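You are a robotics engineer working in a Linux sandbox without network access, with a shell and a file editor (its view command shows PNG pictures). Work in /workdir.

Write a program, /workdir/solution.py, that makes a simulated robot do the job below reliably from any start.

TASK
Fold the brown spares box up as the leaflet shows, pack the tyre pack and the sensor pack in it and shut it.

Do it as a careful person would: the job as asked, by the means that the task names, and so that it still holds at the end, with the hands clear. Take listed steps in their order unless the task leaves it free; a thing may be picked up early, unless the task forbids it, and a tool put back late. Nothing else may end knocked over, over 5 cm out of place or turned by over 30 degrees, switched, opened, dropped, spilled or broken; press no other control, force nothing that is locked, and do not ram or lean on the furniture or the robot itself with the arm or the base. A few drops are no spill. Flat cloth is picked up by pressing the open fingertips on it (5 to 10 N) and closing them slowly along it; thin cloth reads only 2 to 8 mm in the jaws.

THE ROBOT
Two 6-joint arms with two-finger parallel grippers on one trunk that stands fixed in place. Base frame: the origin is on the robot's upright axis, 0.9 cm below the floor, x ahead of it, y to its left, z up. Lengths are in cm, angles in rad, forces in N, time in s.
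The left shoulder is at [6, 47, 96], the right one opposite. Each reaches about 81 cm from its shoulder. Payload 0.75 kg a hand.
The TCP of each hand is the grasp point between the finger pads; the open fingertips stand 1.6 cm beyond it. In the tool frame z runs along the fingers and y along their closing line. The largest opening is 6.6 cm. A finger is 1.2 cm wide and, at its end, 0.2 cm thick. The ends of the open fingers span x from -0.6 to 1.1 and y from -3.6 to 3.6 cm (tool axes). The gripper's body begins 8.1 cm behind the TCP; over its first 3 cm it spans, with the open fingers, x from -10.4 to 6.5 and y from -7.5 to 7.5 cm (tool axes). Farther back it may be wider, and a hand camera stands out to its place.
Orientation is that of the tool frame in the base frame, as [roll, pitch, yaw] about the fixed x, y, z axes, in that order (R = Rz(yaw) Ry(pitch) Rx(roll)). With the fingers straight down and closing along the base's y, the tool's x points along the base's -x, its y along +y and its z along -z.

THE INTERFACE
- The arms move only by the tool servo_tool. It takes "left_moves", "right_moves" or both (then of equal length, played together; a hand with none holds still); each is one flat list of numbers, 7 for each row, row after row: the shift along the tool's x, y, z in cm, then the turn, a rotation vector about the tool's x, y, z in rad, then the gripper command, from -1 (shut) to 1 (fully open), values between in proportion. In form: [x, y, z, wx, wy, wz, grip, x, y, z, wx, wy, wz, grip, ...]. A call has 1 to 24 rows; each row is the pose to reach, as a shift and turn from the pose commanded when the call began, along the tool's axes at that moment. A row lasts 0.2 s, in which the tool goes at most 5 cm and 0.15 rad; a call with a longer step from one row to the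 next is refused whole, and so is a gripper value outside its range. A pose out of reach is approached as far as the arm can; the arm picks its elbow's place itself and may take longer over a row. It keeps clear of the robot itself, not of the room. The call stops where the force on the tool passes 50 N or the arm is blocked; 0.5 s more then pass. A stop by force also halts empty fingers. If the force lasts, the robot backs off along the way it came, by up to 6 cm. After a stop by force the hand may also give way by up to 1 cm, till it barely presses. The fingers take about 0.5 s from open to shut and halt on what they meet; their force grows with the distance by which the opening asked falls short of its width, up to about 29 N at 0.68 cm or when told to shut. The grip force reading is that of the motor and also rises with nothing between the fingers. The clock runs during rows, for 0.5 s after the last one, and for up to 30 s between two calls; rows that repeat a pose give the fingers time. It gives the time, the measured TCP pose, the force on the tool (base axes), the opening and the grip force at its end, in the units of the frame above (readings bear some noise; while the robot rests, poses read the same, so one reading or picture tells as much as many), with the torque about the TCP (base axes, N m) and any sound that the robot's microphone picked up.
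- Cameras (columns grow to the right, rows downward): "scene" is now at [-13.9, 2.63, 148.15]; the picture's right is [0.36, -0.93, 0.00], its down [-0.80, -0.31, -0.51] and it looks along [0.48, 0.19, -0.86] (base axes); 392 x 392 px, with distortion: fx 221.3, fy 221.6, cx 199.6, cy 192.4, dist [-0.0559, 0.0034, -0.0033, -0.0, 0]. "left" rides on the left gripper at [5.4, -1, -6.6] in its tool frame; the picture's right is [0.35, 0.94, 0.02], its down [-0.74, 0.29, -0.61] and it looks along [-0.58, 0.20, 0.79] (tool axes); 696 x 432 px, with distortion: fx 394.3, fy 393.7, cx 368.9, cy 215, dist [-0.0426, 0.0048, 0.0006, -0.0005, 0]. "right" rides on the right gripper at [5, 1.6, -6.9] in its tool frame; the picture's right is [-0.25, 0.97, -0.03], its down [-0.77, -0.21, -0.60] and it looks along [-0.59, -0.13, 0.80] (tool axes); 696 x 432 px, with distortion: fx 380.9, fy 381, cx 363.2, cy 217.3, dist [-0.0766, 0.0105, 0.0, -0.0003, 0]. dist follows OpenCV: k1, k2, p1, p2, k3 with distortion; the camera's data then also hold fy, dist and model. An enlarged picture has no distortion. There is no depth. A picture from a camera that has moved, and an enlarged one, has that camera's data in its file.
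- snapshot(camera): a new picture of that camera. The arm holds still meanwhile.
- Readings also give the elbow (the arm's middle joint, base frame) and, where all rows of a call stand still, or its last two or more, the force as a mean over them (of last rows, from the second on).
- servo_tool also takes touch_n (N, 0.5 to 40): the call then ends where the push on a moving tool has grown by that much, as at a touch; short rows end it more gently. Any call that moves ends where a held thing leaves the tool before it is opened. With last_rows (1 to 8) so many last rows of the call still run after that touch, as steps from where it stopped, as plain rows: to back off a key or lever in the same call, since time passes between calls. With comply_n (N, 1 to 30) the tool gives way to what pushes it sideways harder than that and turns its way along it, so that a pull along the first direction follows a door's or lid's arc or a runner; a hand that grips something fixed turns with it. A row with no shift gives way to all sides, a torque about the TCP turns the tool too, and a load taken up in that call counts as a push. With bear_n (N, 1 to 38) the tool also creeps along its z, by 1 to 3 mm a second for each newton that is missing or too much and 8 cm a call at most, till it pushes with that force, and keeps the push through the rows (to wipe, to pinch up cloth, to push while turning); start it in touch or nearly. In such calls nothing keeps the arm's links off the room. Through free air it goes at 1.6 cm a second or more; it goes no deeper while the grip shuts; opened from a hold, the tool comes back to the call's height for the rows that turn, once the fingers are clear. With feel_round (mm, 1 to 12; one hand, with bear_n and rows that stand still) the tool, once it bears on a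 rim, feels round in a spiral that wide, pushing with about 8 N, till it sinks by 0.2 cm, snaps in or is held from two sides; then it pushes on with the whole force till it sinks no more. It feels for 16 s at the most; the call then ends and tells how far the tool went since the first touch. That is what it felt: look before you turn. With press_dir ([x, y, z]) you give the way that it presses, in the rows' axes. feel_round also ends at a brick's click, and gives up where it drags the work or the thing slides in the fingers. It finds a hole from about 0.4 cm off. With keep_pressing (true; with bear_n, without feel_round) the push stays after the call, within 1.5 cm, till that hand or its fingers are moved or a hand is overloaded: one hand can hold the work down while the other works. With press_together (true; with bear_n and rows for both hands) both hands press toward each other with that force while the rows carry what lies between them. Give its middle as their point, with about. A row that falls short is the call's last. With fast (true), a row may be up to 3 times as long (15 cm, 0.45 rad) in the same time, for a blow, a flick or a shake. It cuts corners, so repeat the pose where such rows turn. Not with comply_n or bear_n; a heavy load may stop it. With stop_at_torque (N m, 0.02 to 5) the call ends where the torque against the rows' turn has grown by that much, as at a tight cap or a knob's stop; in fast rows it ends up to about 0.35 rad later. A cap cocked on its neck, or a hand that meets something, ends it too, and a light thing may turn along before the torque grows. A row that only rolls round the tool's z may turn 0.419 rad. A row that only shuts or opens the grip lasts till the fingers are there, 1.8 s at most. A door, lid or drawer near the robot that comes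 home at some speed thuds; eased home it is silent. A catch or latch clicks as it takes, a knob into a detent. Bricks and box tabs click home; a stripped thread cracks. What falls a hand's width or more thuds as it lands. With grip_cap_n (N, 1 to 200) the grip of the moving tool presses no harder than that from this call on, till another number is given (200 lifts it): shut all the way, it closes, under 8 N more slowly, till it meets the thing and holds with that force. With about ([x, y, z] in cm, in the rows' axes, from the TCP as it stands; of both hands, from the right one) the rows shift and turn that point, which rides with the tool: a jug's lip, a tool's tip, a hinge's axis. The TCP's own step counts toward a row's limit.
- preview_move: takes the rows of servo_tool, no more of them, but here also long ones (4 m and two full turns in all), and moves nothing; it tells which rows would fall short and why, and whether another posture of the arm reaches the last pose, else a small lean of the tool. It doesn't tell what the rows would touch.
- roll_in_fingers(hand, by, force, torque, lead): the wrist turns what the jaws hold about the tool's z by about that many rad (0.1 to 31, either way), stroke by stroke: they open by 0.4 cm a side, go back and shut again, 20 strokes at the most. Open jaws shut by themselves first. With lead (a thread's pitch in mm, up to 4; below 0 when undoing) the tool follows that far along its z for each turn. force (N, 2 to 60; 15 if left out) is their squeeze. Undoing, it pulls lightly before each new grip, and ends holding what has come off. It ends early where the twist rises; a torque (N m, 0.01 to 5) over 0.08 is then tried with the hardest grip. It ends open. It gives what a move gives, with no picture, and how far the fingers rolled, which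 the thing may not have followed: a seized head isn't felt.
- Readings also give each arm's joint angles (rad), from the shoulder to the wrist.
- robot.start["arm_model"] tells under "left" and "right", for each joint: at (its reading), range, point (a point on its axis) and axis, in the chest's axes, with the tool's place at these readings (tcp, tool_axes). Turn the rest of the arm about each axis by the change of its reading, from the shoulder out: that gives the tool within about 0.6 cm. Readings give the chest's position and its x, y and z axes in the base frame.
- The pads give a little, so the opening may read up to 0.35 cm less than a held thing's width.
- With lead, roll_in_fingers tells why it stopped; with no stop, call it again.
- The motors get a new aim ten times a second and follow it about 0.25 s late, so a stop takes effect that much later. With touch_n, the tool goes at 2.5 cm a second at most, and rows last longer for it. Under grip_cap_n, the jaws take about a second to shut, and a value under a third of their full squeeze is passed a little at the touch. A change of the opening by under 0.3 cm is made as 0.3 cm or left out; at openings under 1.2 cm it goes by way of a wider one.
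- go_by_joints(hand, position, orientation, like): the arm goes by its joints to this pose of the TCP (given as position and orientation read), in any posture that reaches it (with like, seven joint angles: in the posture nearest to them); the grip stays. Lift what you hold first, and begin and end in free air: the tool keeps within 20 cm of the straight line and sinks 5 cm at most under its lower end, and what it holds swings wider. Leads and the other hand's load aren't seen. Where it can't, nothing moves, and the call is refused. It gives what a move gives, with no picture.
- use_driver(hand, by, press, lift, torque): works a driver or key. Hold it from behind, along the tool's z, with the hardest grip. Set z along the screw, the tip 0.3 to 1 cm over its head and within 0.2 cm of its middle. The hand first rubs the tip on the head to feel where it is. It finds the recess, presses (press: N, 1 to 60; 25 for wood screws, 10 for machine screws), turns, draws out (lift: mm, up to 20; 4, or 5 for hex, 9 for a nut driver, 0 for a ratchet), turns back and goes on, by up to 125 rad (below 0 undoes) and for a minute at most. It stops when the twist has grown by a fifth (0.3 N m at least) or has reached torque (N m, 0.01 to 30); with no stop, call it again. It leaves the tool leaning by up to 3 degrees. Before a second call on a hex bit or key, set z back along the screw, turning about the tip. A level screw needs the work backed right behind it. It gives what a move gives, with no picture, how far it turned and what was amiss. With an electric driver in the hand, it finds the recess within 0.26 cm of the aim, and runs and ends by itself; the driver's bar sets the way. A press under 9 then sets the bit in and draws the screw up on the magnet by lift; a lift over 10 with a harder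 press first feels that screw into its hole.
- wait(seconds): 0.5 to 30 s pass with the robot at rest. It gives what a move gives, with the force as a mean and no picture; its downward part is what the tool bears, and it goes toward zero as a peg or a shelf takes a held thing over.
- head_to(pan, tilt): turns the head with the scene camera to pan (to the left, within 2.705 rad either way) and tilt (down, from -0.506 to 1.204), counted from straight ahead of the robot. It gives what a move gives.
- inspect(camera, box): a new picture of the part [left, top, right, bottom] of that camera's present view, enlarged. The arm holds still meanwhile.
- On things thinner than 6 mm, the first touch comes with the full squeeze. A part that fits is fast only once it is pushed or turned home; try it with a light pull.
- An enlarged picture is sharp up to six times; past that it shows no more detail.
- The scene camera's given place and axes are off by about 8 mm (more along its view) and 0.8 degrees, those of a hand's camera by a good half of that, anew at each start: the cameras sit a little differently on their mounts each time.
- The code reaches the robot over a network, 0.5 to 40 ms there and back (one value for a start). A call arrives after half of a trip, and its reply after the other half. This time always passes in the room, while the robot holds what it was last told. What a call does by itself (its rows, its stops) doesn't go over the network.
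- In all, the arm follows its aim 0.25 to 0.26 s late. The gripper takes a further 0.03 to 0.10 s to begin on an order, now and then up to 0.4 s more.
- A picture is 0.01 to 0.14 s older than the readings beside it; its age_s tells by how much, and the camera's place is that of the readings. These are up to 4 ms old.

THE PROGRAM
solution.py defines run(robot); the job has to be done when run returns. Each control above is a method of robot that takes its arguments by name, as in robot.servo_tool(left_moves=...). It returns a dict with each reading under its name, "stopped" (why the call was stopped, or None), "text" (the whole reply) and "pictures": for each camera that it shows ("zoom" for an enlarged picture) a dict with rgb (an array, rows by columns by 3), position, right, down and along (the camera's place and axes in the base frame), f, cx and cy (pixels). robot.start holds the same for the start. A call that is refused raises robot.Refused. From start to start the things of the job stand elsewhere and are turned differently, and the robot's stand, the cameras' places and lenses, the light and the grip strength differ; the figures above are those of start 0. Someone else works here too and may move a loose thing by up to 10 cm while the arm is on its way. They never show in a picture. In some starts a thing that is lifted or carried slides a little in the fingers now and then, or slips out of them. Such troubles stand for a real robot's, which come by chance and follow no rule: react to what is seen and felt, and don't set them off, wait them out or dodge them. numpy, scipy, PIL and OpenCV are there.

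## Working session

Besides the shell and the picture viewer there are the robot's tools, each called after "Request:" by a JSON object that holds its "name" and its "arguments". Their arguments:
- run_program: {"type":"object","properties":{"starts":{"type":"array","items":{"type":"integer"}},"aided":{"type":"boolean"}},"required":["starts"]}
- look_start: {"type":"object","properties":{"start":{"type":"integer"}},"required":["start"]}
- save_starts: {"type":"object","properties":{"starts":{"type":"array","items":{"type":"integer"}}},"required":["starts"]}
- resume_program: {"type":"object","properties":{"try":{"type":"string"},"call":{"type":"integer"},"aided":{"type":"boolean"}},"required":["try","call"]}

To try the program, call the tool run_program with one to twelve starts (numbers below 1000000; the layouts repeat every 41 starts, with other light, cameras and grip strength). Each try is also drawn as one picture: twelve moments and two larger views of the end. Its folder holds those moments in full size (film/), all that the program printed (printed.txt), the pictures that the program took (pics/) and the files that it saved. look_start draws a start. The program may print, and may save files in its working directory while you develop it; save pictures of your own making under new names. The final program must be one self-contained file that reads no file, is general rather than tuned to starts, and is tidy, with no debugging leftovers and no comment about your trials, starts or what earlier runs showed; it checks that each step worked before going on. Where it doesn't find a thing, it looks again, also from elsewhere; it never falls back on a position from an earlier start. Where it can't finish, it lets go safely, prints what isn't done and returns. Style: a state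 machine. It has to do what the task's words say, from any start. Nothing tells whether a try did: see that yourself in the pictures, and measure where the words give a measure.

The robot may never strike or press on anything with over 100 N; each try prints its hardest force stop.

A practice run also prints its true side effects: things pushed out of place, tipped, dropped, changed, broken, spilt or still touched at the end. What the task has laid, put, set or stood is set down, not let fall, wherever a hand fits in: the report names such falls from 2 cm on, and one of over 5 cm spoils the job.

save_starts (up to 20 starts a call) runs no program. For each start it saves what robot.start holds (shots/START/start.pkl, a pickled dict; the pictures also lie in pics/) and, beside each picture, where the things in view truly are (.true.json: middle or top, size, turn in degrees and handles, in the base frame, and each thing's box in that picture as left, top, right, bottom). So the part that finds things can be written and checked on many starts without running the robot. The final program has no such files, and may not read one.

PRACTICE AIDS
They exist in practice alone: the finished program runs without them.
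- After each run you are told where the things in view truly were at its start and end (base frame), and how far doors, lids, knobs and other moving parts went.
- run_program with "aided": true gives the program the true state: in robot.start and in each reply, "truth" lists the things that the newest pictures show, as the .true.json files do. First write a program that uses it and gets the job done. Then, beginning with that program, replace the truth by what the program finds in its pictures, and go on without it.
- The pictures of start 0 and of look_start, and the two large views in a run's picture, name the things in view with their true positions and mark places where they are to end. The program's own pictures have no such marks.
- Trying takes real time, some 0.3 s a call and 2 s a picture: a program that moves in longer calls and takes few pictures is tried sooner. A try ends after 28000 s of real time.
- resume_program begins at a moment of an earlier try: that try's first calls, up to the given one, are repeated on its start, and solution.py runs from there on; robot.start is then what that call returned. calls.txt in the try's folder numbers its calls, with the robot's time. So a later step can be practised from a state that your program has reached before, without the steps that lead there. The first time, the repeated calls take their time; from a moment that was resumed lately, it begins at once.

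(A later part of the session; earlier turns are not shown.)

View /tmp/a.png

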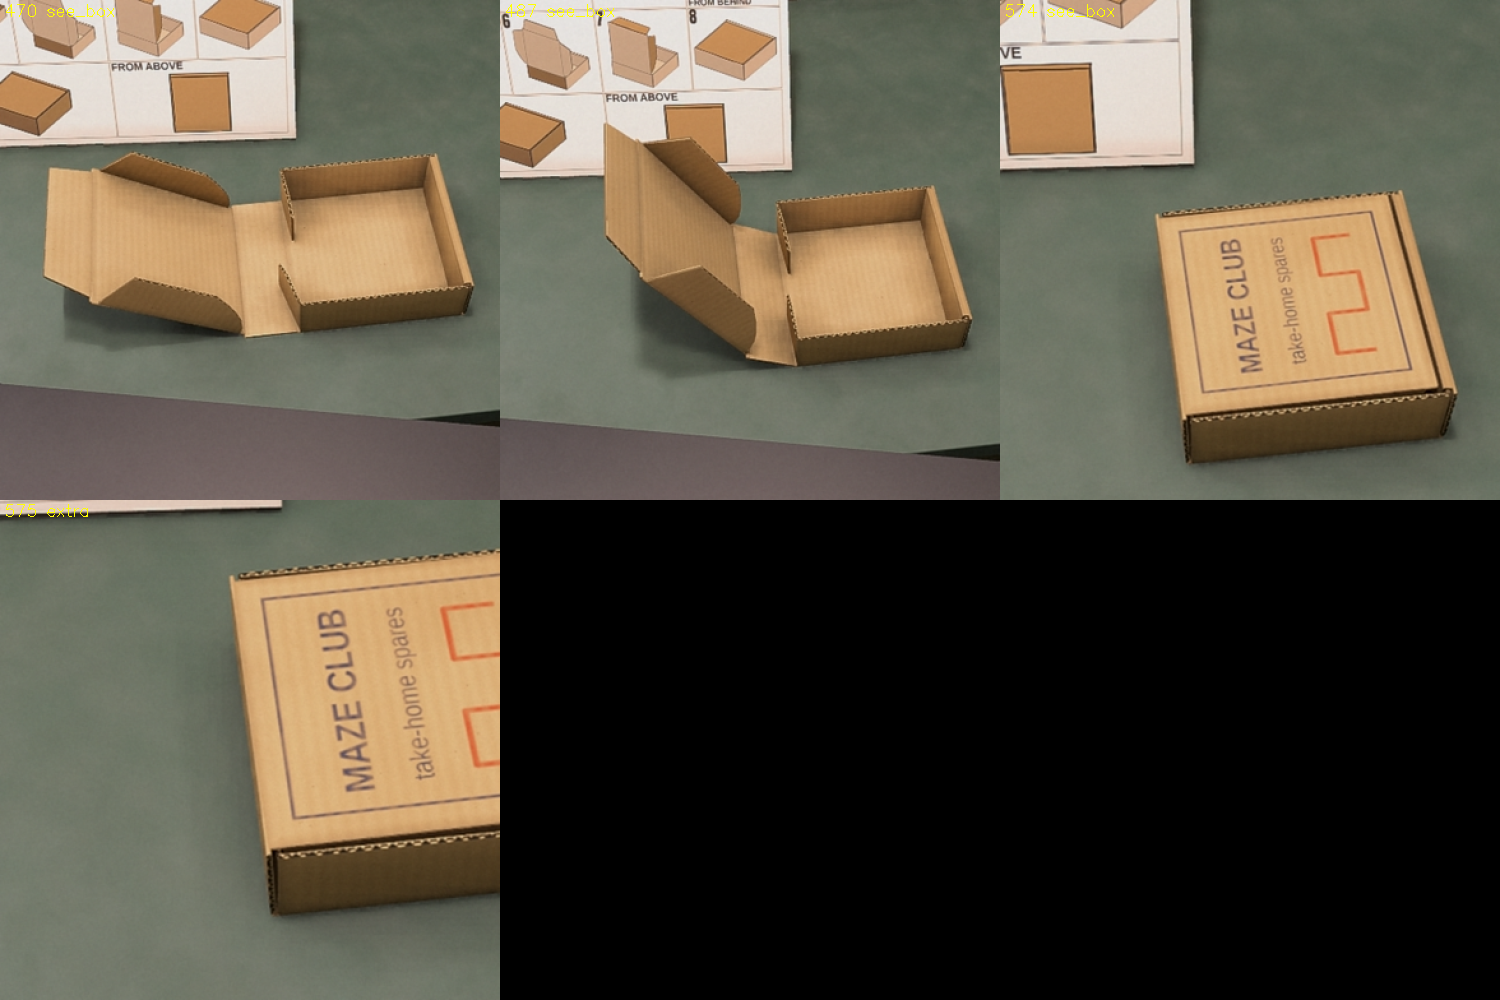

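```bash
cd /workdir && ls && ls src && wc -l src/* && cat dev/mk && diff -r src /tmp/src_157 && echo same
```

```text
dev
out.txt
pics
runs
shots
solution.py
src
start0
a_head.py
b_arm.py
c_box.py
d_see.py
e_room.py
f_rig.py
g_calib.py
h_scripts.py
i_plan.py
j_job.py
   119 src/a_head.py
   171 src/b_arm.py
   172 src/c_box.py
   289 src/d_see.py
   153 src/e_room.py
   280 src/f_rig.py
    95 src/g_calib.py
   609 src/h_scripts.py
   210 src/i_plan.py
   403 src/j_job.py
  2501 total
#!/bin/bash
# mk: final program; mk dev [extra files]: with the development wrapper
cd /workdir; cat src/[a-y]_*.py > solution.py
if [ "$1" = dev ]; then shift; cd dev; cat z_dev.py "$@" >> ../solution.py; fi
python3 -c "compile(open('/workdir/solution.py').read(),'s','exec')"
same
```

```bash
cd /workdir && cat src/j_job.py
```

```text
# ---------------------------------------------------------------- the job

@dataclass
class Creasing:
    """How far and how long a kind of crease is overfolded, to rest between `least` and `aim`."""
    least: float
    aim: float
    top: float
    dwell: float

    def learn(self, rest):
        wanted = self.top + np.clip((self.aim - rest) / 0.7, -12, 16)
        self.top = min(wanted, 168)
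        self.dwell = min(self.dwell + 2 * (wanted - self.top), 30)


SIDES = [f'{side} side' for side in ACROSS]
FRONT_EARS = [f'{side} front ear' for side in ACROSS]
BACK_EARS = [f'{side} back ear' for side in ACROSS]
WINGS = [f'{side} wing' for side in ACROSS]
MOST_TRIES = {'survey': 3, 'calibrate': 6, 'look': 90, 'decide': 120, 'clear': 14, 'shift': 18, 'pack': 8,
              'lid': 14, 'lock': 10, 'recover': 14}
MOST_TRIES_PER_FOLD = 6
FAILED_FITS = (ValueError, IndexError, cv2.error)
RAISED_LID = 14
SAGGING_SIDE = 75
SETTLING = 3
LONGEST_TOW = 19.0
SPRUNG_OPEN = {'front wall': 36, 'wall top': 62, 'inner wall': 30}
HEAD_TILT = 0.98


class Job:
    """The state machine. Each state is a method that does its part and returns the next state."""

    def __init__(self, robot):
        self.rig = Rig(robot)
        self.pan = self.box = self.planner = self.calibrated_at = None
        self.goal = self.work_area = self.later_area = self.fold_name = self.pack_name = self.taken_at = None
        self.packs, self.expected, self.tries = {}, {}, Counter()
        self.shifts_in_a_row, self.folds_tried, self.doubted_place = 0, [], BASE
        self.wall_worn = self.locked = False
        self.creasing = {'side': Creasing(82, 87, 150, 12), 'front ear': Creasing(76, 85, 146, 6),
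                         'back ear': Creasing(87, 93, 154, 20), 'wing': Creasing(88, 94, 156, 8),
                         'flap': Creasing(44, 55, 116, 0.5)}

    def run(self):
        state = self.survey
        while state:
            try:
                self.count_try(state.__name__)
                state = state()
            except (Trouble, *FAILED_FITS) as trouble:
                print(f'{state.__name__}: {trouble}')
                state = self.recover
            except GiveUp as reason:
                state = self.give_up(reason)

    def count_try(self, state):
        name = self.fold_name if state == 'fold' else state
        self.tries[name] += 1
        if self.tries[name] > MOST_TRIES.get(name, MOST_TRIES_PER_FOLD):
            raise GiveUp(f'"{name}" was tried too often')

    # -- what is known

    def is_rolled(self):
        angles = self.box.angles
        return angles['front wall'] > 78 and angles['wall top'] + angles['inner wall'] > 155

    def flap_stands(self):
        return self.tries['flap'] > 0 and self.box.angles['flap'] > 30

    def is_folded(self, name):
        angles, panel = self.box.angles, name.removesuffix(' lift')
        if self.is_rolled() and panel in (*SIDES, *FRONT_EARS, 'front wall', 'front', 'roll'):
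            return True
        if panel in SIDES and any(angles[ear] > 30 for ear in carried_by(panel)[1:]):
            return True
        if name.endswith('trim'):
            return (angles[name.removesuffix(' trim')] > SAGGING_SIDE or self.tries[name] >= 2
                    or self.is_folded('front wall lift'))
        if name == 'back wall lift' and self.flap_stands():
            return angles['back wall'] + angles['lid'] > 30
        if name == 'front wall lift' and angles['wall top'] + angles['inner wall'] > 38:
            return True
        if panel != name and panel in WINGS:
            comes_with_side = angles[panel.replace('wing', 'side')] < 12
            return comes_with_side or angles[panel] > (20 if self.tries[panel] else 5)
        if panel != name:
            return angles[panel] > 12
        if name in BACK_EARS and not self.is_folded('lock'):
            return angles[name] > 60
        if self.creasing_of(name):
            settled = name in (*BACK_EARS, *WINGS) and self.tries['back wall lift'] > 0
            return angles[name] >= (self.creasing_of(name).least - SETTLING * settled
                                    - 2 * max(self.tries[name] - 2, 0))
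        return {'lid': True,
                'front': angles['front wall'] > 9 and angles['wall top'] + angles['inner wall'] > 38,
                'roll': False,
                'lock': self.locked and self.is_rolled(),
                'back wall': angles['back wall'] > 42 - 4 * self.tries[name],
                'shut': angles['back wall'] > 80 and angles['back wall'] + angles['lid'] > 176}[name]

    def creasing_of(self, name):
        return self.creasing.get(name.removeprefix('near ').removeprefix('far '))

    def folds_left(self):
        folds = [name for name in FOLDS if not self.is_folded(name)]
        lid_is_low = self.box.angles['back wall'] + self.box.angles['lid'] < RAISED_LID
        needs_lid = lid_is_low and folds[0].endswith('lift') and not self.flap_stands()
        return ['lid', *folds] if needs_lid else folds

    def is_packed(self, name):
        """Whether a pack lies in the tray, off the walls and, if it can be helped, in its own half."""
        if name not in self.packs:
            return False
        corners = self.box.place.local(self.packs[name].corners())[:, :2]
        in_own_half = (corners[:, 0] * np.sign(PACK_SEATS[name].p[0])).min() > -1
        return abs(corners).max() < HALF_BASE - 1 and (in_own_half or not self.is_free(self.packs[name]))

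    def packs_outside(self):
        return {name: pack for name, pack in self.packs.items()
                if abs(self.box.place.local(pack.place.p)[:2]).max() > HALF_BASE}

    def is_free(self, pack):
        """Whether the open fingers have room on both sides of a pack."""
        fingers, card = pack.place(np.outer((-0.5, 0.5), FULL_OPENING * EY)), self.box.rims()[0]
        raised = card[card[:, 2] > self.rig.room.height + CARD]
        return ((norm((raised[:, None] - fingers)[..., :2]) > 2.5).all()
                and all(depth_inside(hull_of(other.corners()), fingers).max() < -1.2
                        for other in self.packs.values() if other is not pack))

    # -- states

    def survey(self):
        """Finds the blank, the table and the leaflet, to a few cm."""
        rig, height = self.rig, PLATFORM_TOP - 9
        rig.park()
        self.pan = (0.1, 0.3, -0.05)[self.tries['survey'] - 1]
        rig.call('head_to', pan=self.pan, tilt=HEAD_TILT)
        blank = search_box(rig.look_around(), Box(Frame.level(42, 12, height, 0)), reach=32, swing=50)
        self.tie_scene_to(fit_box(rig.overview, blank)[0])
        return self.calibrate

    def calibrate(self):
        """Ties the arms and all three cameras to the blank, which also tells the table's height."""
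        blank = calibrate_arms(self.rig, self.box)
        self.check_box_unmoved()
        self.tie_scene_to(blank)
        self.planner, self.calibrated_at = Planner(self.rig.room), blank.place
        return self.look

    def look(self):
        """With the hands out of the way, measures the box and the packs."""
        self.rig.park()
        self.see_box()
        if self.box.angles['back wall'] + self.box.angles['lid'] < 100:
            self.see_packs()
        return self.decide

    def decide(self):
        folds = self.folds_left()
        if 'shut' not in folds:
            print('The box is folded, packed and shut.')
            return None
        self.fold_name, outside = folds[0], self.packs_outside()
        self.pack_name = next((name for name in PACK_SIZES if not self.is_packed(name)), None)
        if self.fold_name == 'shut' and self.pack_name:
            self.work_area = self.later_area = hull_of(self.box.rims()[0])
            return self.pack
        self.goal = self.planner.place_for(folds, self.box, self.shifts_in_a_row)
        self.work_area = self.planner.area_for(folds[:1], way_between(self.box.place, self.goal, 5))
        self.later_area = self.planner.area_for(folds[:-1] or folds, [self.goal])
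        borne = np.interp(self.tries['clear'], (2, 5, 8, 10), (-1, 1.5, 3, 30))
        in_the_way = [name for name, pack in outside.items()
                      if depth_inside(self.work_area, pack.corners()).max() > borne]
        if in_the_way:
            self.pack_name = min(in_the_way, key=lambda name: outside[name].place.p[1])
            return self.clear
        if self.goal is not self.box.place:
            return self.shift
        strayed = self.box.place.distance(self.calibrated_at) > CALIBRATED_RANGE
        if strayed and self.box.is_flat() and self.tries['calibrate'] < MOST_TRIES['calibrate']:
            return self.calibrate
        return self.fold

    def clear(self):
        """Brings a pack to where it is out of the way and easy to take; pushes it, if it can't be taken."""
        pack = self.packs[self.pack_name]
        others = [other for other in self.packs_outside().values() if other is not pack]
        clearing = Clearing(self.rig.room, self.box, pack, others, self.work_area, self.later_area)
        seats = clearing.seats_to_carry_to() if self.is_free(pack) else []
        choices = [*(list(carrying_scripts(pack, seat, OVER_CARD)) for seat in seats),
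                   *(list(pack_push_scripts(pack, spot)) for spot in clearing.spots_to_push_to())]
        self.play_best(*(sparing(self.box, scripts) for scripts in choices[:10]), *choices)
        return self.look

    def shift(self):
        """Slides the box to where both arms can work on it."""
        box, goals = self.box, way_between(self.goal, self.box.place, 5)[:-1]
        self.shifts_in_a_row += 1
        if self.is_rolled():
            ways = [tray_slide_scripts]
        elif box.angles['lid'] >= RAISED_LID:
            ways = [lid_slide_scripts, base_slide_scripts]
        elif box.is_flat() and self.shifts_in_a_row % 4:
            ways = [towing_scripts, base_slide_scripts]
            goals = [goal for goal in goals if norm(goal.p - box.place.p) < LONGEST_TOW]
        else:
            ways = [base_slide_scripts]
        self.play_best(*(scripts(box, goal) for scripts in ways for goal in goals))
        return self.look

    def fold(self):
        name, creasing = self.fold_name, self.creasing_of(self.fold_name)
        repeats = len(list(itertools.takewhile(name.__eq__, reversed(self.folds_tried))))
        manner = dict(top=creasing.top, dwell=creasing.dwell) if creasing else {}
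        if name in ('lid', 'lock'):
            manner = dict(repeats=repeats)
        if name == 'roll':
            manner, self.rig.clicks, self.locked = dict(worn=self.wall_worn), 0, False
        self.folds_tried.append(name)
        self.expected = SPRUNG_OPEN if name == 'lock' else FOLDS[name].leaves
        self.play_best(placed(script, self.box.place)
                       for script in FOLDS[name].scripts(self.box.angles, **manner))
        if name == 'lock' and repeats % 2 == 0:
            self.locked = self.rig.clicks >= TABS or self.tries['lock'] >= 7
        self.look()
        if not self.box.is_flat():
            self.shifts_in_a_row = 0
        if creasing and self.box.angles[name] > 0.6 * creasing.aim:
            creasing.learn(self.box.angles[name])
        return self.decide

    def pack(self):
        if self.pack_name not in self.packs:
            raise GiveUp(f'the {self.pack_name} is nowhere to be seen')
        pack, seat = self.packs[self.pack_name], self.box.place @ PACK_SEATS[self.pack_name]
        scripts = sparing(self.box, carrying_scripts(pack, seat, OVER_WALLS))
        script = self.is_free(pack) and best_script(scripts, self.rig.room)
        if not script:
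            return self.clear
        self.play(script)
        self.packs[self.pack_name] = replace(pack, place=seat)
        return self.look

    def recover(self):
        self.let_go()
        return self.look if self.planner else self.survey

    def give_up(self, reason):
        self.let_go()
        left = self.folds_left() + [name for name in PACK_SIZES if not self.is_packed(name)] \
            if self.planner else ['everything']
        print(f'Stopped, because {reason}. Not done: {", ".join(left)}.')

    # -- parts of the states

    def play(self, script):
        self.rig.play(script, self)
        self.taken_at = None

    def play_best(self, *choices):
        for scripts in choices:
            script = best_script(scripts, self.rig.room)
            if script:
                return self.play(script)
        raise Trouble('the hands have no room for the next step')

    def let_go(self):
        """The lower hand leaves last, so that it strips off any card that clings to the other."""
        with suppress(Trouble):
            self.put_pack_back()
        for hand in sorted(SIDE, key=lambda hand: -self.rig.tips(hand).p[2]):
            if self.planner and not self.rig.is_parked(hand):
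                with suppress(Trouble):
                    self.rig.back_off(hand)
        with suppress(Trouble):
            self.rig.park()

    def holds_pack(self):
        return abs(self.rig.tips('right').opening - self.packs[self.pack_name].size[1]) < 1

    def put_pack_back(self):
        """Sets a pack that is still in the fingers down where it was taken."""
        rig, taken_at, self.taken_at = self.rig, self.taken_at, None
        if taken_at:
            rig.call('wait', seconds=1.5)
            if self.holds_pack():
                way = [key.raised_to(rig.room.height + OVER_WALLS + 1).opened(0)
                       for key in (rig.start_afresh('right'), taken_at)]
                rig.follow(move('right', *way, taken_at, grip=PACK_GRIP))

    def tie_scene_to(self, blank):
        """Corrects the scene camera so that it shows the flat blank at this place."""
        rig = self.rig
        picture = rig.look_at(blank.rims()[0], 5)
        given = picture.camera
        locate_camera(picture, blank)
        rig.scene_error @= given.inverse() @ picture.camera
        rig.card_colours['scene'] = card_colour(picture, blank)
        self.box, rig.room = blank, find_room(rig.look_around(), blank)

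    def see_box(self):
        """Finds the box by the panels that the last work left alone, then measures its creases."""
        rig, box, agreement = self.rig, self.box, 0
        doubtful = {carried for name in self.expected for carried in carried_by(name)}
        sure = [name for name in PANELS if name not in doubtful]

        def look_at(box):
            picture = rig.look_at(np.r_[box.rims()[0], box.folded(self.expected).rims()[0]], 3)
            rig.room.cover_leaflet(picture)
            return picture

        picture, likely = look_at(box), box.folded(self.expected)
        with suppress(Trouble):
            likely, agreement = fit_box(picture, likely, sure)
        if agreement < 0.7:
            likely = search_box(rig.look_around(), likely, 40, 50, sure)
            picture = look_at(box.at(likely.place))
            likely = fit_box(picture, search_box(picture, likely, 4, 4, sure), sure)[0]
        box = fit_creases(picture, rig.card_colours['scene'], box.at(likely.place), self.expected)
        box, agreement = fit_box(picture, box)
        if agreement < 0.5:
            raise Trouble('the box does not look as expected')
        self.box, self.expected = box, {}

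    def see_packs(self):
        """Looks for each pack where it was, then all over the table, then with the head turned."""
        rig = self.rig
        for name in PACK_SIZES:
            last = self.packs.pop(name, None)
            pack = last and self.pack_near(name, last.place.p) or self.pack_in_view(name)
            if pack is None:
                for aside in (-0.6, 0.6, 0):
                    rig.call('head_to', pan=self.pan + aside, tilt=HEAD_TILT)
                    rig.look_around()
                    pack = pack or self.pack_in_view(name, 60 * aside)
            if pack:
                self.packs[name] = pack

    def pack_in_view(self, name, middle=-18):
        room, tried = self.rig.room, []
        picture = self.rig.look_at(vec(44, middle, room.height)[None], 30)
        cover_raised_card(picture, self.box)
        for strength in COLOUR_STRENGTHS:
            for patch in pack_patches(picture, name, self.rig.card_colours['scene'], strength):
                spot = picture.on_level(patch, room.height + 1).mean(0)
                if depth_inside(room.table, spot) > -10 and all(norm(spot - other) > 3 for other in tried):
                    tried.append(spot)
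                    pack = self.pack_near(name, spot)
                    if pack:
                        return pack

    def pack_near(self, name, spot, centred=False):
        picture, room = self.rig.look_at(spot[None], 11), self.rig.room
        cover_raised_card(picture, self.box)
        fits = [fit_pack(picture, patch, name, room.height) for strength in COLOUR_STRENGTHS
                for patch in pack_patches(picture, name, self.rig.card_colours['scene'], strength)[:1]]
        misfit, pack = min(fits, key=lambda fit: fit[0], default=(np.inf, None))
        if misfit < 3 and room.off_leaflet(pack.place.p) > 0:
            centred = centred or norm(pack.place.p - spot) < 4
            return pack if centred else self.pack_near(name, pack.place.p, centred=True)

    # -- checks within scripts

    def check_box_unmoved(self):
        picture = self.rig.look_at(self.box.rims()[0], 3)
        self.rig.cover_arms(picture)
        box, agreement = fit_box(picture, self.box)
        if agreement < 0.45 or box.place.distance(self.box.place) > 1.1:
            raise Trouble('the box has moved')

    def check_pack_unmoved(self):
        """By the hand's camera; a place that the head's camera has confirmed since a doubt is trusted."""
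        picture, pack = self.rig.look_from('right')[0], self.packs[self.pack_name]
        outline = hull_of(picture.project(pack.corners()))
        scale = norm(pack.place.p - picture.camera.p) / picture.focal[0]
        depths = [scale * depth_inside(outline, patch) for patch in
                  pack_patches(picture, self.pack_name, self.rig.card_colours['right'], COLOUR_STRENGTHS[1])]
        depths = [depth for depth in depths if depth.max() > 0]
        agrees = depths and np.percentile(np.concatenate(depths), 10) > -0.8
        if not agrees and norm(pack.place.p - self.doubted_place.p) > 0.5:
            self.doubted_place = pack.place
            raise Trouble(f'the {self.pack_name} has moved')

    def check_pack_held(self):
        if not self.holds_pack():
            raise Trouble(f'the {self.pack_name} is not in the fingers')
        self.taken_at = self.rig.arms['right'].key

    def note_wall_worn(self):
        self.wall_worn = True

    def check_wall_held(self):
        if not 0.4 < self.rig.tips('right').opening < 1.5:
            self.expected = SPRUNG_OPEN
            raise Trouble('the front wall is not in the fingers')


def run(robot):
    Job(robot).run()
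```

```bash
cd /workdir && cat src/i_plan.py && grep -n "def " src/h_scripts.py
```

```text
# ---------------------------------------------------------------- where to work

COMFORT = 2.5
SHIFT_COST = 6.0
IMPOSSIBLE = 100.0
PACK_ROOM = 12.0
EASY_REACH = 56.0
CALIBRATED_RANGE = 12.0


@dataclass(frozen=True)
class Fold:
    """A stage of the folding: its scripts, the angles it leaves, and a point the card swings out to."""
    scripts: object
    leaves: dict
    swing: tuple = (0, 0, 0)


def folds_in_order():
    folds = {'lid': Fold(lid_scripts, {'lid': 33, 'flap': 0})}
    for side in ('far', 'near'):
        folds[f'{side} side lift'] = Fold(partial(side_lift_scripts, side),
                                          {f'{side} side': 30, f'{side} wing': 14, 'lid': 27},
                                          (16 * ACROSS[side], 26, 0))
    for side in ('far', 'near'):
        folds[f'{side} side'] = Fold(partial(side_scripts, side),
                                     {f'{side} side': 87, f'{side} back ear': -5, f'{side} front ear': -5})
    for end, side in itertools.product(('back', 'front'), ACROSS):
        folds[f'{side} {end} ear'] = Fold(partial(ear_scripts, side, end), {f'{side} {end} ear': 88})
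    for side in ACROSS:
        folds[f'{side} side trim'] = Fold(partial(side_scripts, side, top=100, dwell=25),
                                          {f'{side} side': 82})
    folds['front wall lift'] = Fold(front_lift_scripts, {'front wall': 20, 'lid': 27})
    folds['front'] = Fold(front_scripts, {'front wall': 22, 'wall top': 54})
    folds['roll'] = Fold(roll_scripts, {'front wall': 90, 'wall top': 81, 'inner wall': 99})
    folds['lock'] = Fold(lock_scripts, {'wall top': 81, 'inner wall': 99})
    for side in ACROSS:
        folds[f'{side} wing lift'] = Fold(partial(wing_lift_scripts, side), {f'{side} wing': 27})
    for side in ACROSS:
        folds[f'{side} wing'] = Fold(partial(wing_scripts, side),
                                     {f'{side} wing': 94, 'back wall': 0, 'lid': 8})
    folds['back wall lift'] = Fold(back_lift_scripts, {'back wall': 28, 'lid': 28})
    folds['flap'] = Fold(flap_scripts, {'back wall': 17, 'lid': 29, 'flap': 54})
    folds['back wall'] = Fold(back_wall_scripts, {'back wall': 47, 'lid': 35})
    folds['shut'] = Fold(shut_scripts, {'back wall': 90, 'lid': 90, 'flap': 88})
    return folds


FOLDS = folds_in_order()


def script_margin(script, room, places):
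    """How many cm a script has to spare with its frame at each of the places."""
    origins, turns = stacked(places)
    margin = np.full(len(places), np.inf)
    for hand in SIDE:
        keys = {tuple(np.round(np.r_[key.p / (0.7, 2, 2), 6 * key.R[:, 2]])): key
                for key in keys_of(script, hand)}
        if keys:
            tips, R = stacked(keys.values())
            margin = np.minimum(margin, room.hand_margin(
                hand, origins[:, None] + tips @ np.swapaxes(turns, 1, 2), turns[:, None] @ R))
    return margin


def short_of(needed, distance):
    return np.maximum(needed - distance, 0)


def unease(margin):
    return np.clip(COMFORT - margin, 0, 20) ** 2 + IMPOSSIBLE * (margin < 0)


def script_costs(scripts, room, places):
    return np.array([unease(script_margin(script, room, places)) + 0.25 * rank
                     for rank, script in enumerate(scripts)])


def best_script(scripts, room, place=BASE):
    """The script that suits the place best, in the base frame, or None if none can be done."""
    scripts = list(scripts)
    costs = script_costs(scripts, room, [place])[:, 0]
    return placed(scripts[costs.argmin()], place) if costs.min() < IMPOSSIBLE else None


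def sparing(box, scripts):
    """Those scripts in which the grippers' bodies keep off the box."""
    card, faces = box.rims()[0][::2], ConvexHull(HAND_HULL).equations
    return (script for script in scripts
            if all((((card - key.p) @ key.R) @ faces[:, :3].T + faces[:, 3]).max(1).min() > 0
                   for hand in SIDE for key in keys_of(script, hand)))


def table_used(box, script):
    """Points in the box frame where the card or the hands come low enough to meet a pack."""
    hands = [key.p + np.r_[HAND_HULL, np.outer((0.5, -0.5), key.opening * EY)] @ key.R.T
             for hand in SIDE for key in keys_of(script, hand)]
    points = np.concatenate([box.rims()[0], *hands])
    return points[points[:, 2] < PACK_HEIGHT + 1]


class Planner:
    """Chooses places for the box where the arms reach and the leaflet and the platform are clear."""

    def __init__(self, room):
        self.room = room
        self.places = [Frame.level(x, y, room.height, yaw) for x, y, yaw in itertools.product(
            np.arange(30, 47, 1.25), np.arange(-16, 13, 2), np.arange(-24, 25, 6))]
        self.shapes, self.areas, self.scripts, box = {}, {}, {}, Box(BASE)
        for name, fold in FOLDS.items():
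            self.scripts[name] = list(fold.scripts(box.angles))
            self.areas[name] = hull_of(table_used(box, self.scripts[name][0]))
            before, box = box, box.folded(fold.leaves)
            self.shapes[name] = np.r_[[fold.swing], before.rims()[0], box.rims()[0]][::8]
        self.costs = {name: self.cost(name, self.places) for name in FOLDS}

    def cost(self, name, places):
        origins, turns = stacked(places)

        def placed(points):
            return origins[:, None] + points @ np.swapaxes(turns, 1, 2)

        resting = placed(np.array(list(itertools.product((-8, 8), (-14, 28), (0,)))))
        card = placed(self.shapes[name])
        fits = np.min([self.room.off_leaflet(card).min(1) - 1, 2 * (card[..., 0].min(1) - PLATFORM_EDGE) - 1,
                       depth_inside(self.room.table, resting).min(1) + 3], 0)
        front = placed(self.shapes[name][:, 1].min() * EY)[:, 0]
        crowding = 0.1 * np.maximum(PACK_ROOM - depth_inside(self.room.table, front), 0)
        return script_costs(self.scripts[name], self.room, places).min(0) + unease(fits) + crowding

    def place_for(self, names, box, shifts_in_a_row):
        """Where the box should lie for the first of these folds, with few shifts for all of them."""
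        total = np.zeros(len(self.places) + 1)
        for name in reversed(names):
            total = (np.r_[self.costs[name], self.cost(name, [box.place])]
                     + np.minimum(total, total.min() + SHIFT_COST))
        distances = vec(*map(box.place.distance, self.places))
        total[:-1] += SHIFT_COST + shifts_in_a_row ** 2 / 2 + 0.03 * distances
        if box.is_flat():
            off_best = vec(*map(self.places[total[:-1].argmin()].distance, self.places + [box.place]))
            total += 0.5 * short_of(off_best, CALIBRATED_RANGE - 4)
            total[:-1] += [0.1 * min(TOWING_MISS, *(towing_miss(box.place, place, tow) for tow in TOWS)) ** 2
                           for place in self.places]
        for index in np.argsort(total):
            if index == len(self.places) or self.can_slide(box, self.places[index]):
                return (self.places + [box.place])[index]

    def can_slide(self, box, goal):
        shape = box.place.local(box.rims()[0][::4])
        gaps = [self.room.off_leaflet(place(shape)).min() for place in way_between(box.place, goal, 8)]
        return min(gaps) >= min(gaps[0], 2) - 0.1

    def area_for(self, names, places):
        """The outline on the table that these folds need free, with the box at all of these places."""
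        outline = np.pad(np.concatenate([self.areas[name] for name in names]), ((0, 0), (0, 1)))
        return hull_of(np.concatenate([place(outline) for place in places]))


@dataclass
class Clearing:
    """Chooses spots for a pack: off the areas that the work needs now and later, and in easy reach."""
    room: Room
    box: Box
    pack: Pack
    others: list
    area: np.ndarray
    later_area: np.ndarray

    def hindrance(self, spots):
        half = self.pack.size[0] / 2
        return (3 * short_of(2.5 + half, -depth_inside(self.area, spots))
                + 0.6 * short_of(3 + half, -depth_inside(self.later_area, spots)))

    def way_costs(self, spots):
        """What going straight to each spot costs, and how near to the box each way passes."""
        room, start = self.room, self.pack.place.p
        ways = start + np.multiply.outer(np.linspace(0.1, 1, 10), spots - start)
        off_box = -depth_inside(hull_of(self.box.rims()[0]), ways)
        cost = (0.1 * norm(spots - start) + 5 * short_of(5, depth_inside(room.table, spots))
                + 5 * short_of(min(8, room.off_leaflet(start)), room.off_leaflet(ways).min(0))
                + 0.5 * short_of(4, off_box.min(0)))
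        for other in self.others:
            cost += (2 * short_of(10, norm(spots - other.place.p))
                     + 0.7 * short_of(8, norm(ways - other.place.p).min(0)))
        return cost, off_box

    def seats_to_carry_to(self):
        spots = level_grid((28.5, 66), (-56, 8), self.room.height, 1.5).reshape(-1, 3)
        spots = spots[norm(spots - self.pack.place.p) > 2]
        reach = reach_to('right', spots)
        stretch = 0.3 * short_of(reach, 48) + 2 * short_of(reach, 63)
        best = spots[np.argsort(self.way_costs(spots)[0] + self.hindrance(spots) + stretch)[:15:3]]
        return [Frame.level(*spot, bearing(spot - shoulder('right'))) for spot in best]

    def spots_to_push_to(self):
        """The best spot in each direction that is any good; from there the pack can be carried on."""
        start = self.pack.place.p
        directions = np.array([turn(EZ, angle) @ EX for angle in range(0, 360, 12)])[:, None]
        spots, behind = start + directions * np.arange(5, 35, 1.5)[:, None], -6 * directions
        cost, off_box = self.way_costs(spots)
        stretch = np.min([np.maximum(reach_to(hand, start + behind) - 3, reach_to(hand, spots + behind))
                          for hand in SIDE], 0)
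        cost += (np.minimum(self.hindrance(spots), 4) + 2 * short_of(reach_to('right', spots), EASY_REACH)
                 + 3 * short_of(7, off_box[-1]) + 5 * short_of(7, depth_inside(self.room.table, spots))
                 + 3 * short_of(stretch, 70) + IMPOSSIBLE * (off_box.min(0) < np.minimum(off_box[0], 0)))
        for other in self.others:
            cost += 5 * short_of(3, -depth_inside(hull_of(other.corners()), start + behind))
        return [spots[way, cost[way].argmin()] for way in np.argsort(cost.min(1))
                if cost[way].min() < cost.min() + 40]

7:def finger(point, R, opening, toward, push=(0, 0, 0)):
12:def frontward(angle):
16:def backward(angle):
20:def come_down(hand, key):
27:def go_up(hand, key):
31:def hold_key(hand, across, along, tilt, force, heading=80, opening=0.0, bank=0):
37:def braced(hand, keys, hold, **manner):
44:def sprung_back(angle):
49:def lid_scripts(angles, repeats=0, top=70, dwell=4, first_lift=28, force=6.5):
59:    def at(point, lean, push=(0, 0, 0), opening=FULL_OPENING):
62:    def beyond(gap, height, lean, push=(0, 0, 0)):
65:    def under_edge(angle, lean):
70:    def off_the_table(hold, lean, rolling):
92:def on_lid(wall, lid, reach, inside=0.0):
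98:def jaws_on(hand, point, angle, opening=0.0, back=0.0, skew=0):
106:def go_round(hand, point, angle, depth, skew=0):
113:def on_lid_end(pitch, skew, opening=0.0, back=0.0):
117:def take_lid(lid, pitch, skew):
122:def leave_lid(pitch, skew):
126:def tipping_script(hold, lid, pivot, axis, top, pitch=27, skew=0, force=0):
128:    def tipped(angle):
139:def side_lift_scripts(side, angles):
146:def front_lift_scripts(angles):
152:def press_lid(hand, hold, lid):
160:def crease_moves(hand, hold, s, hinge, along, twist, tilt, width, now, top, dwell):
165:    def at(out, up, inward=0.0, lift=0.0):
169:    def on_face(angle, push):
174:    def beside(angle):
186:def side_scripts(side, angles, top=152, dwell=12):
196:def wing_lift_scripts(side, angles, top=65):
200:    def on_wing(pitch):
203:    def turned(pitch, angle, opening=0.0, back=0.0):
215:def wing_scripts(side, angles, top=158, dwell=8):
224:def led_by_flap(angles, way, dwell, way_back, pull=7):
229:    def on_flap(wall, lid, flap):
232:    def clamping(station, opening=0.0, back=0.0):
235:    def leading(*stations):
247:def back_lift_scripts(angles, dwell=12):
255:def flap_scripts(angles, top=114, dwell=0.5):
261:def ear_scripts(side, end, angles, top=150, dwell=8):
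272:        def at(angle, gap, opening, force=0.0):
292:def on_front(wall, top_crease, inner_crease, reach, gap=0.0):
300:def on_front_wall(wall, reach, gap=0.0):
304:def front_finger(point, push=(0, 0, 0), lean=8, opening=FULL_OPENING):
309:def spanning(front, back, push=(0, 0, 0)):
315:def front_scripts(angles, wall_top=68, top=106):
321:    def on_top(wall, fold, short=0.45):
324:    def first(wall, fold, opening=0.0):
327:    def second(wall, fold, opening=0.0, short=0.25):
330:    def bending(clamp, *stations):
349:def roll_scripts(angles, worn=False):
354:    def wedge(point, lean, push=(0, 0, 0)):
357:    def raising(angle, lean, opening, reach):
360:    def rolling(angle, along, push, reach=2.8):
365:    def closing(front, back, push=(0, 0, 0)):
390:def astride_front(height, opening, tilt=0):
394:def locking(height):
410:def lock_scripts(angles, repeats=1):
427:def take_front(height, tilt=0):
433:def leave_front(key):
437:def held_by_front(moves):
442:def from_behind(point, tilt, opening=0.0):
446:def back_wall_scripts(angles, dwell=25):
456:def shut_scripts(angles):
458:    def pushing_lid(wall, lid, reach, tilt):
461:    def on_top(lid):
464:    def tucking(lid, flap, push=(0, 0, 0), above=0.0):
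469:    def from_front(along, height, tilt, opening, heading=90):
505:def reach_to(hand, points):
509:def way_between(start, end, count):
514:def dragging_script(hand, press, places):
523:def base_slide_scripts(box, goal, force=10):
531:def towing_miss(start, goal, tow):
547:def towing_scripts(box, goal, force=4.5):
560:def lid_slide_scripts(box, goal):
569:def tray_slide_scripts(box, goal):
577:def pack_push_scripts(pack, spot):
588:def carrying_scripts(pack, seat, lift):
594:        def over(place, heading, height, opening=0.0):
```

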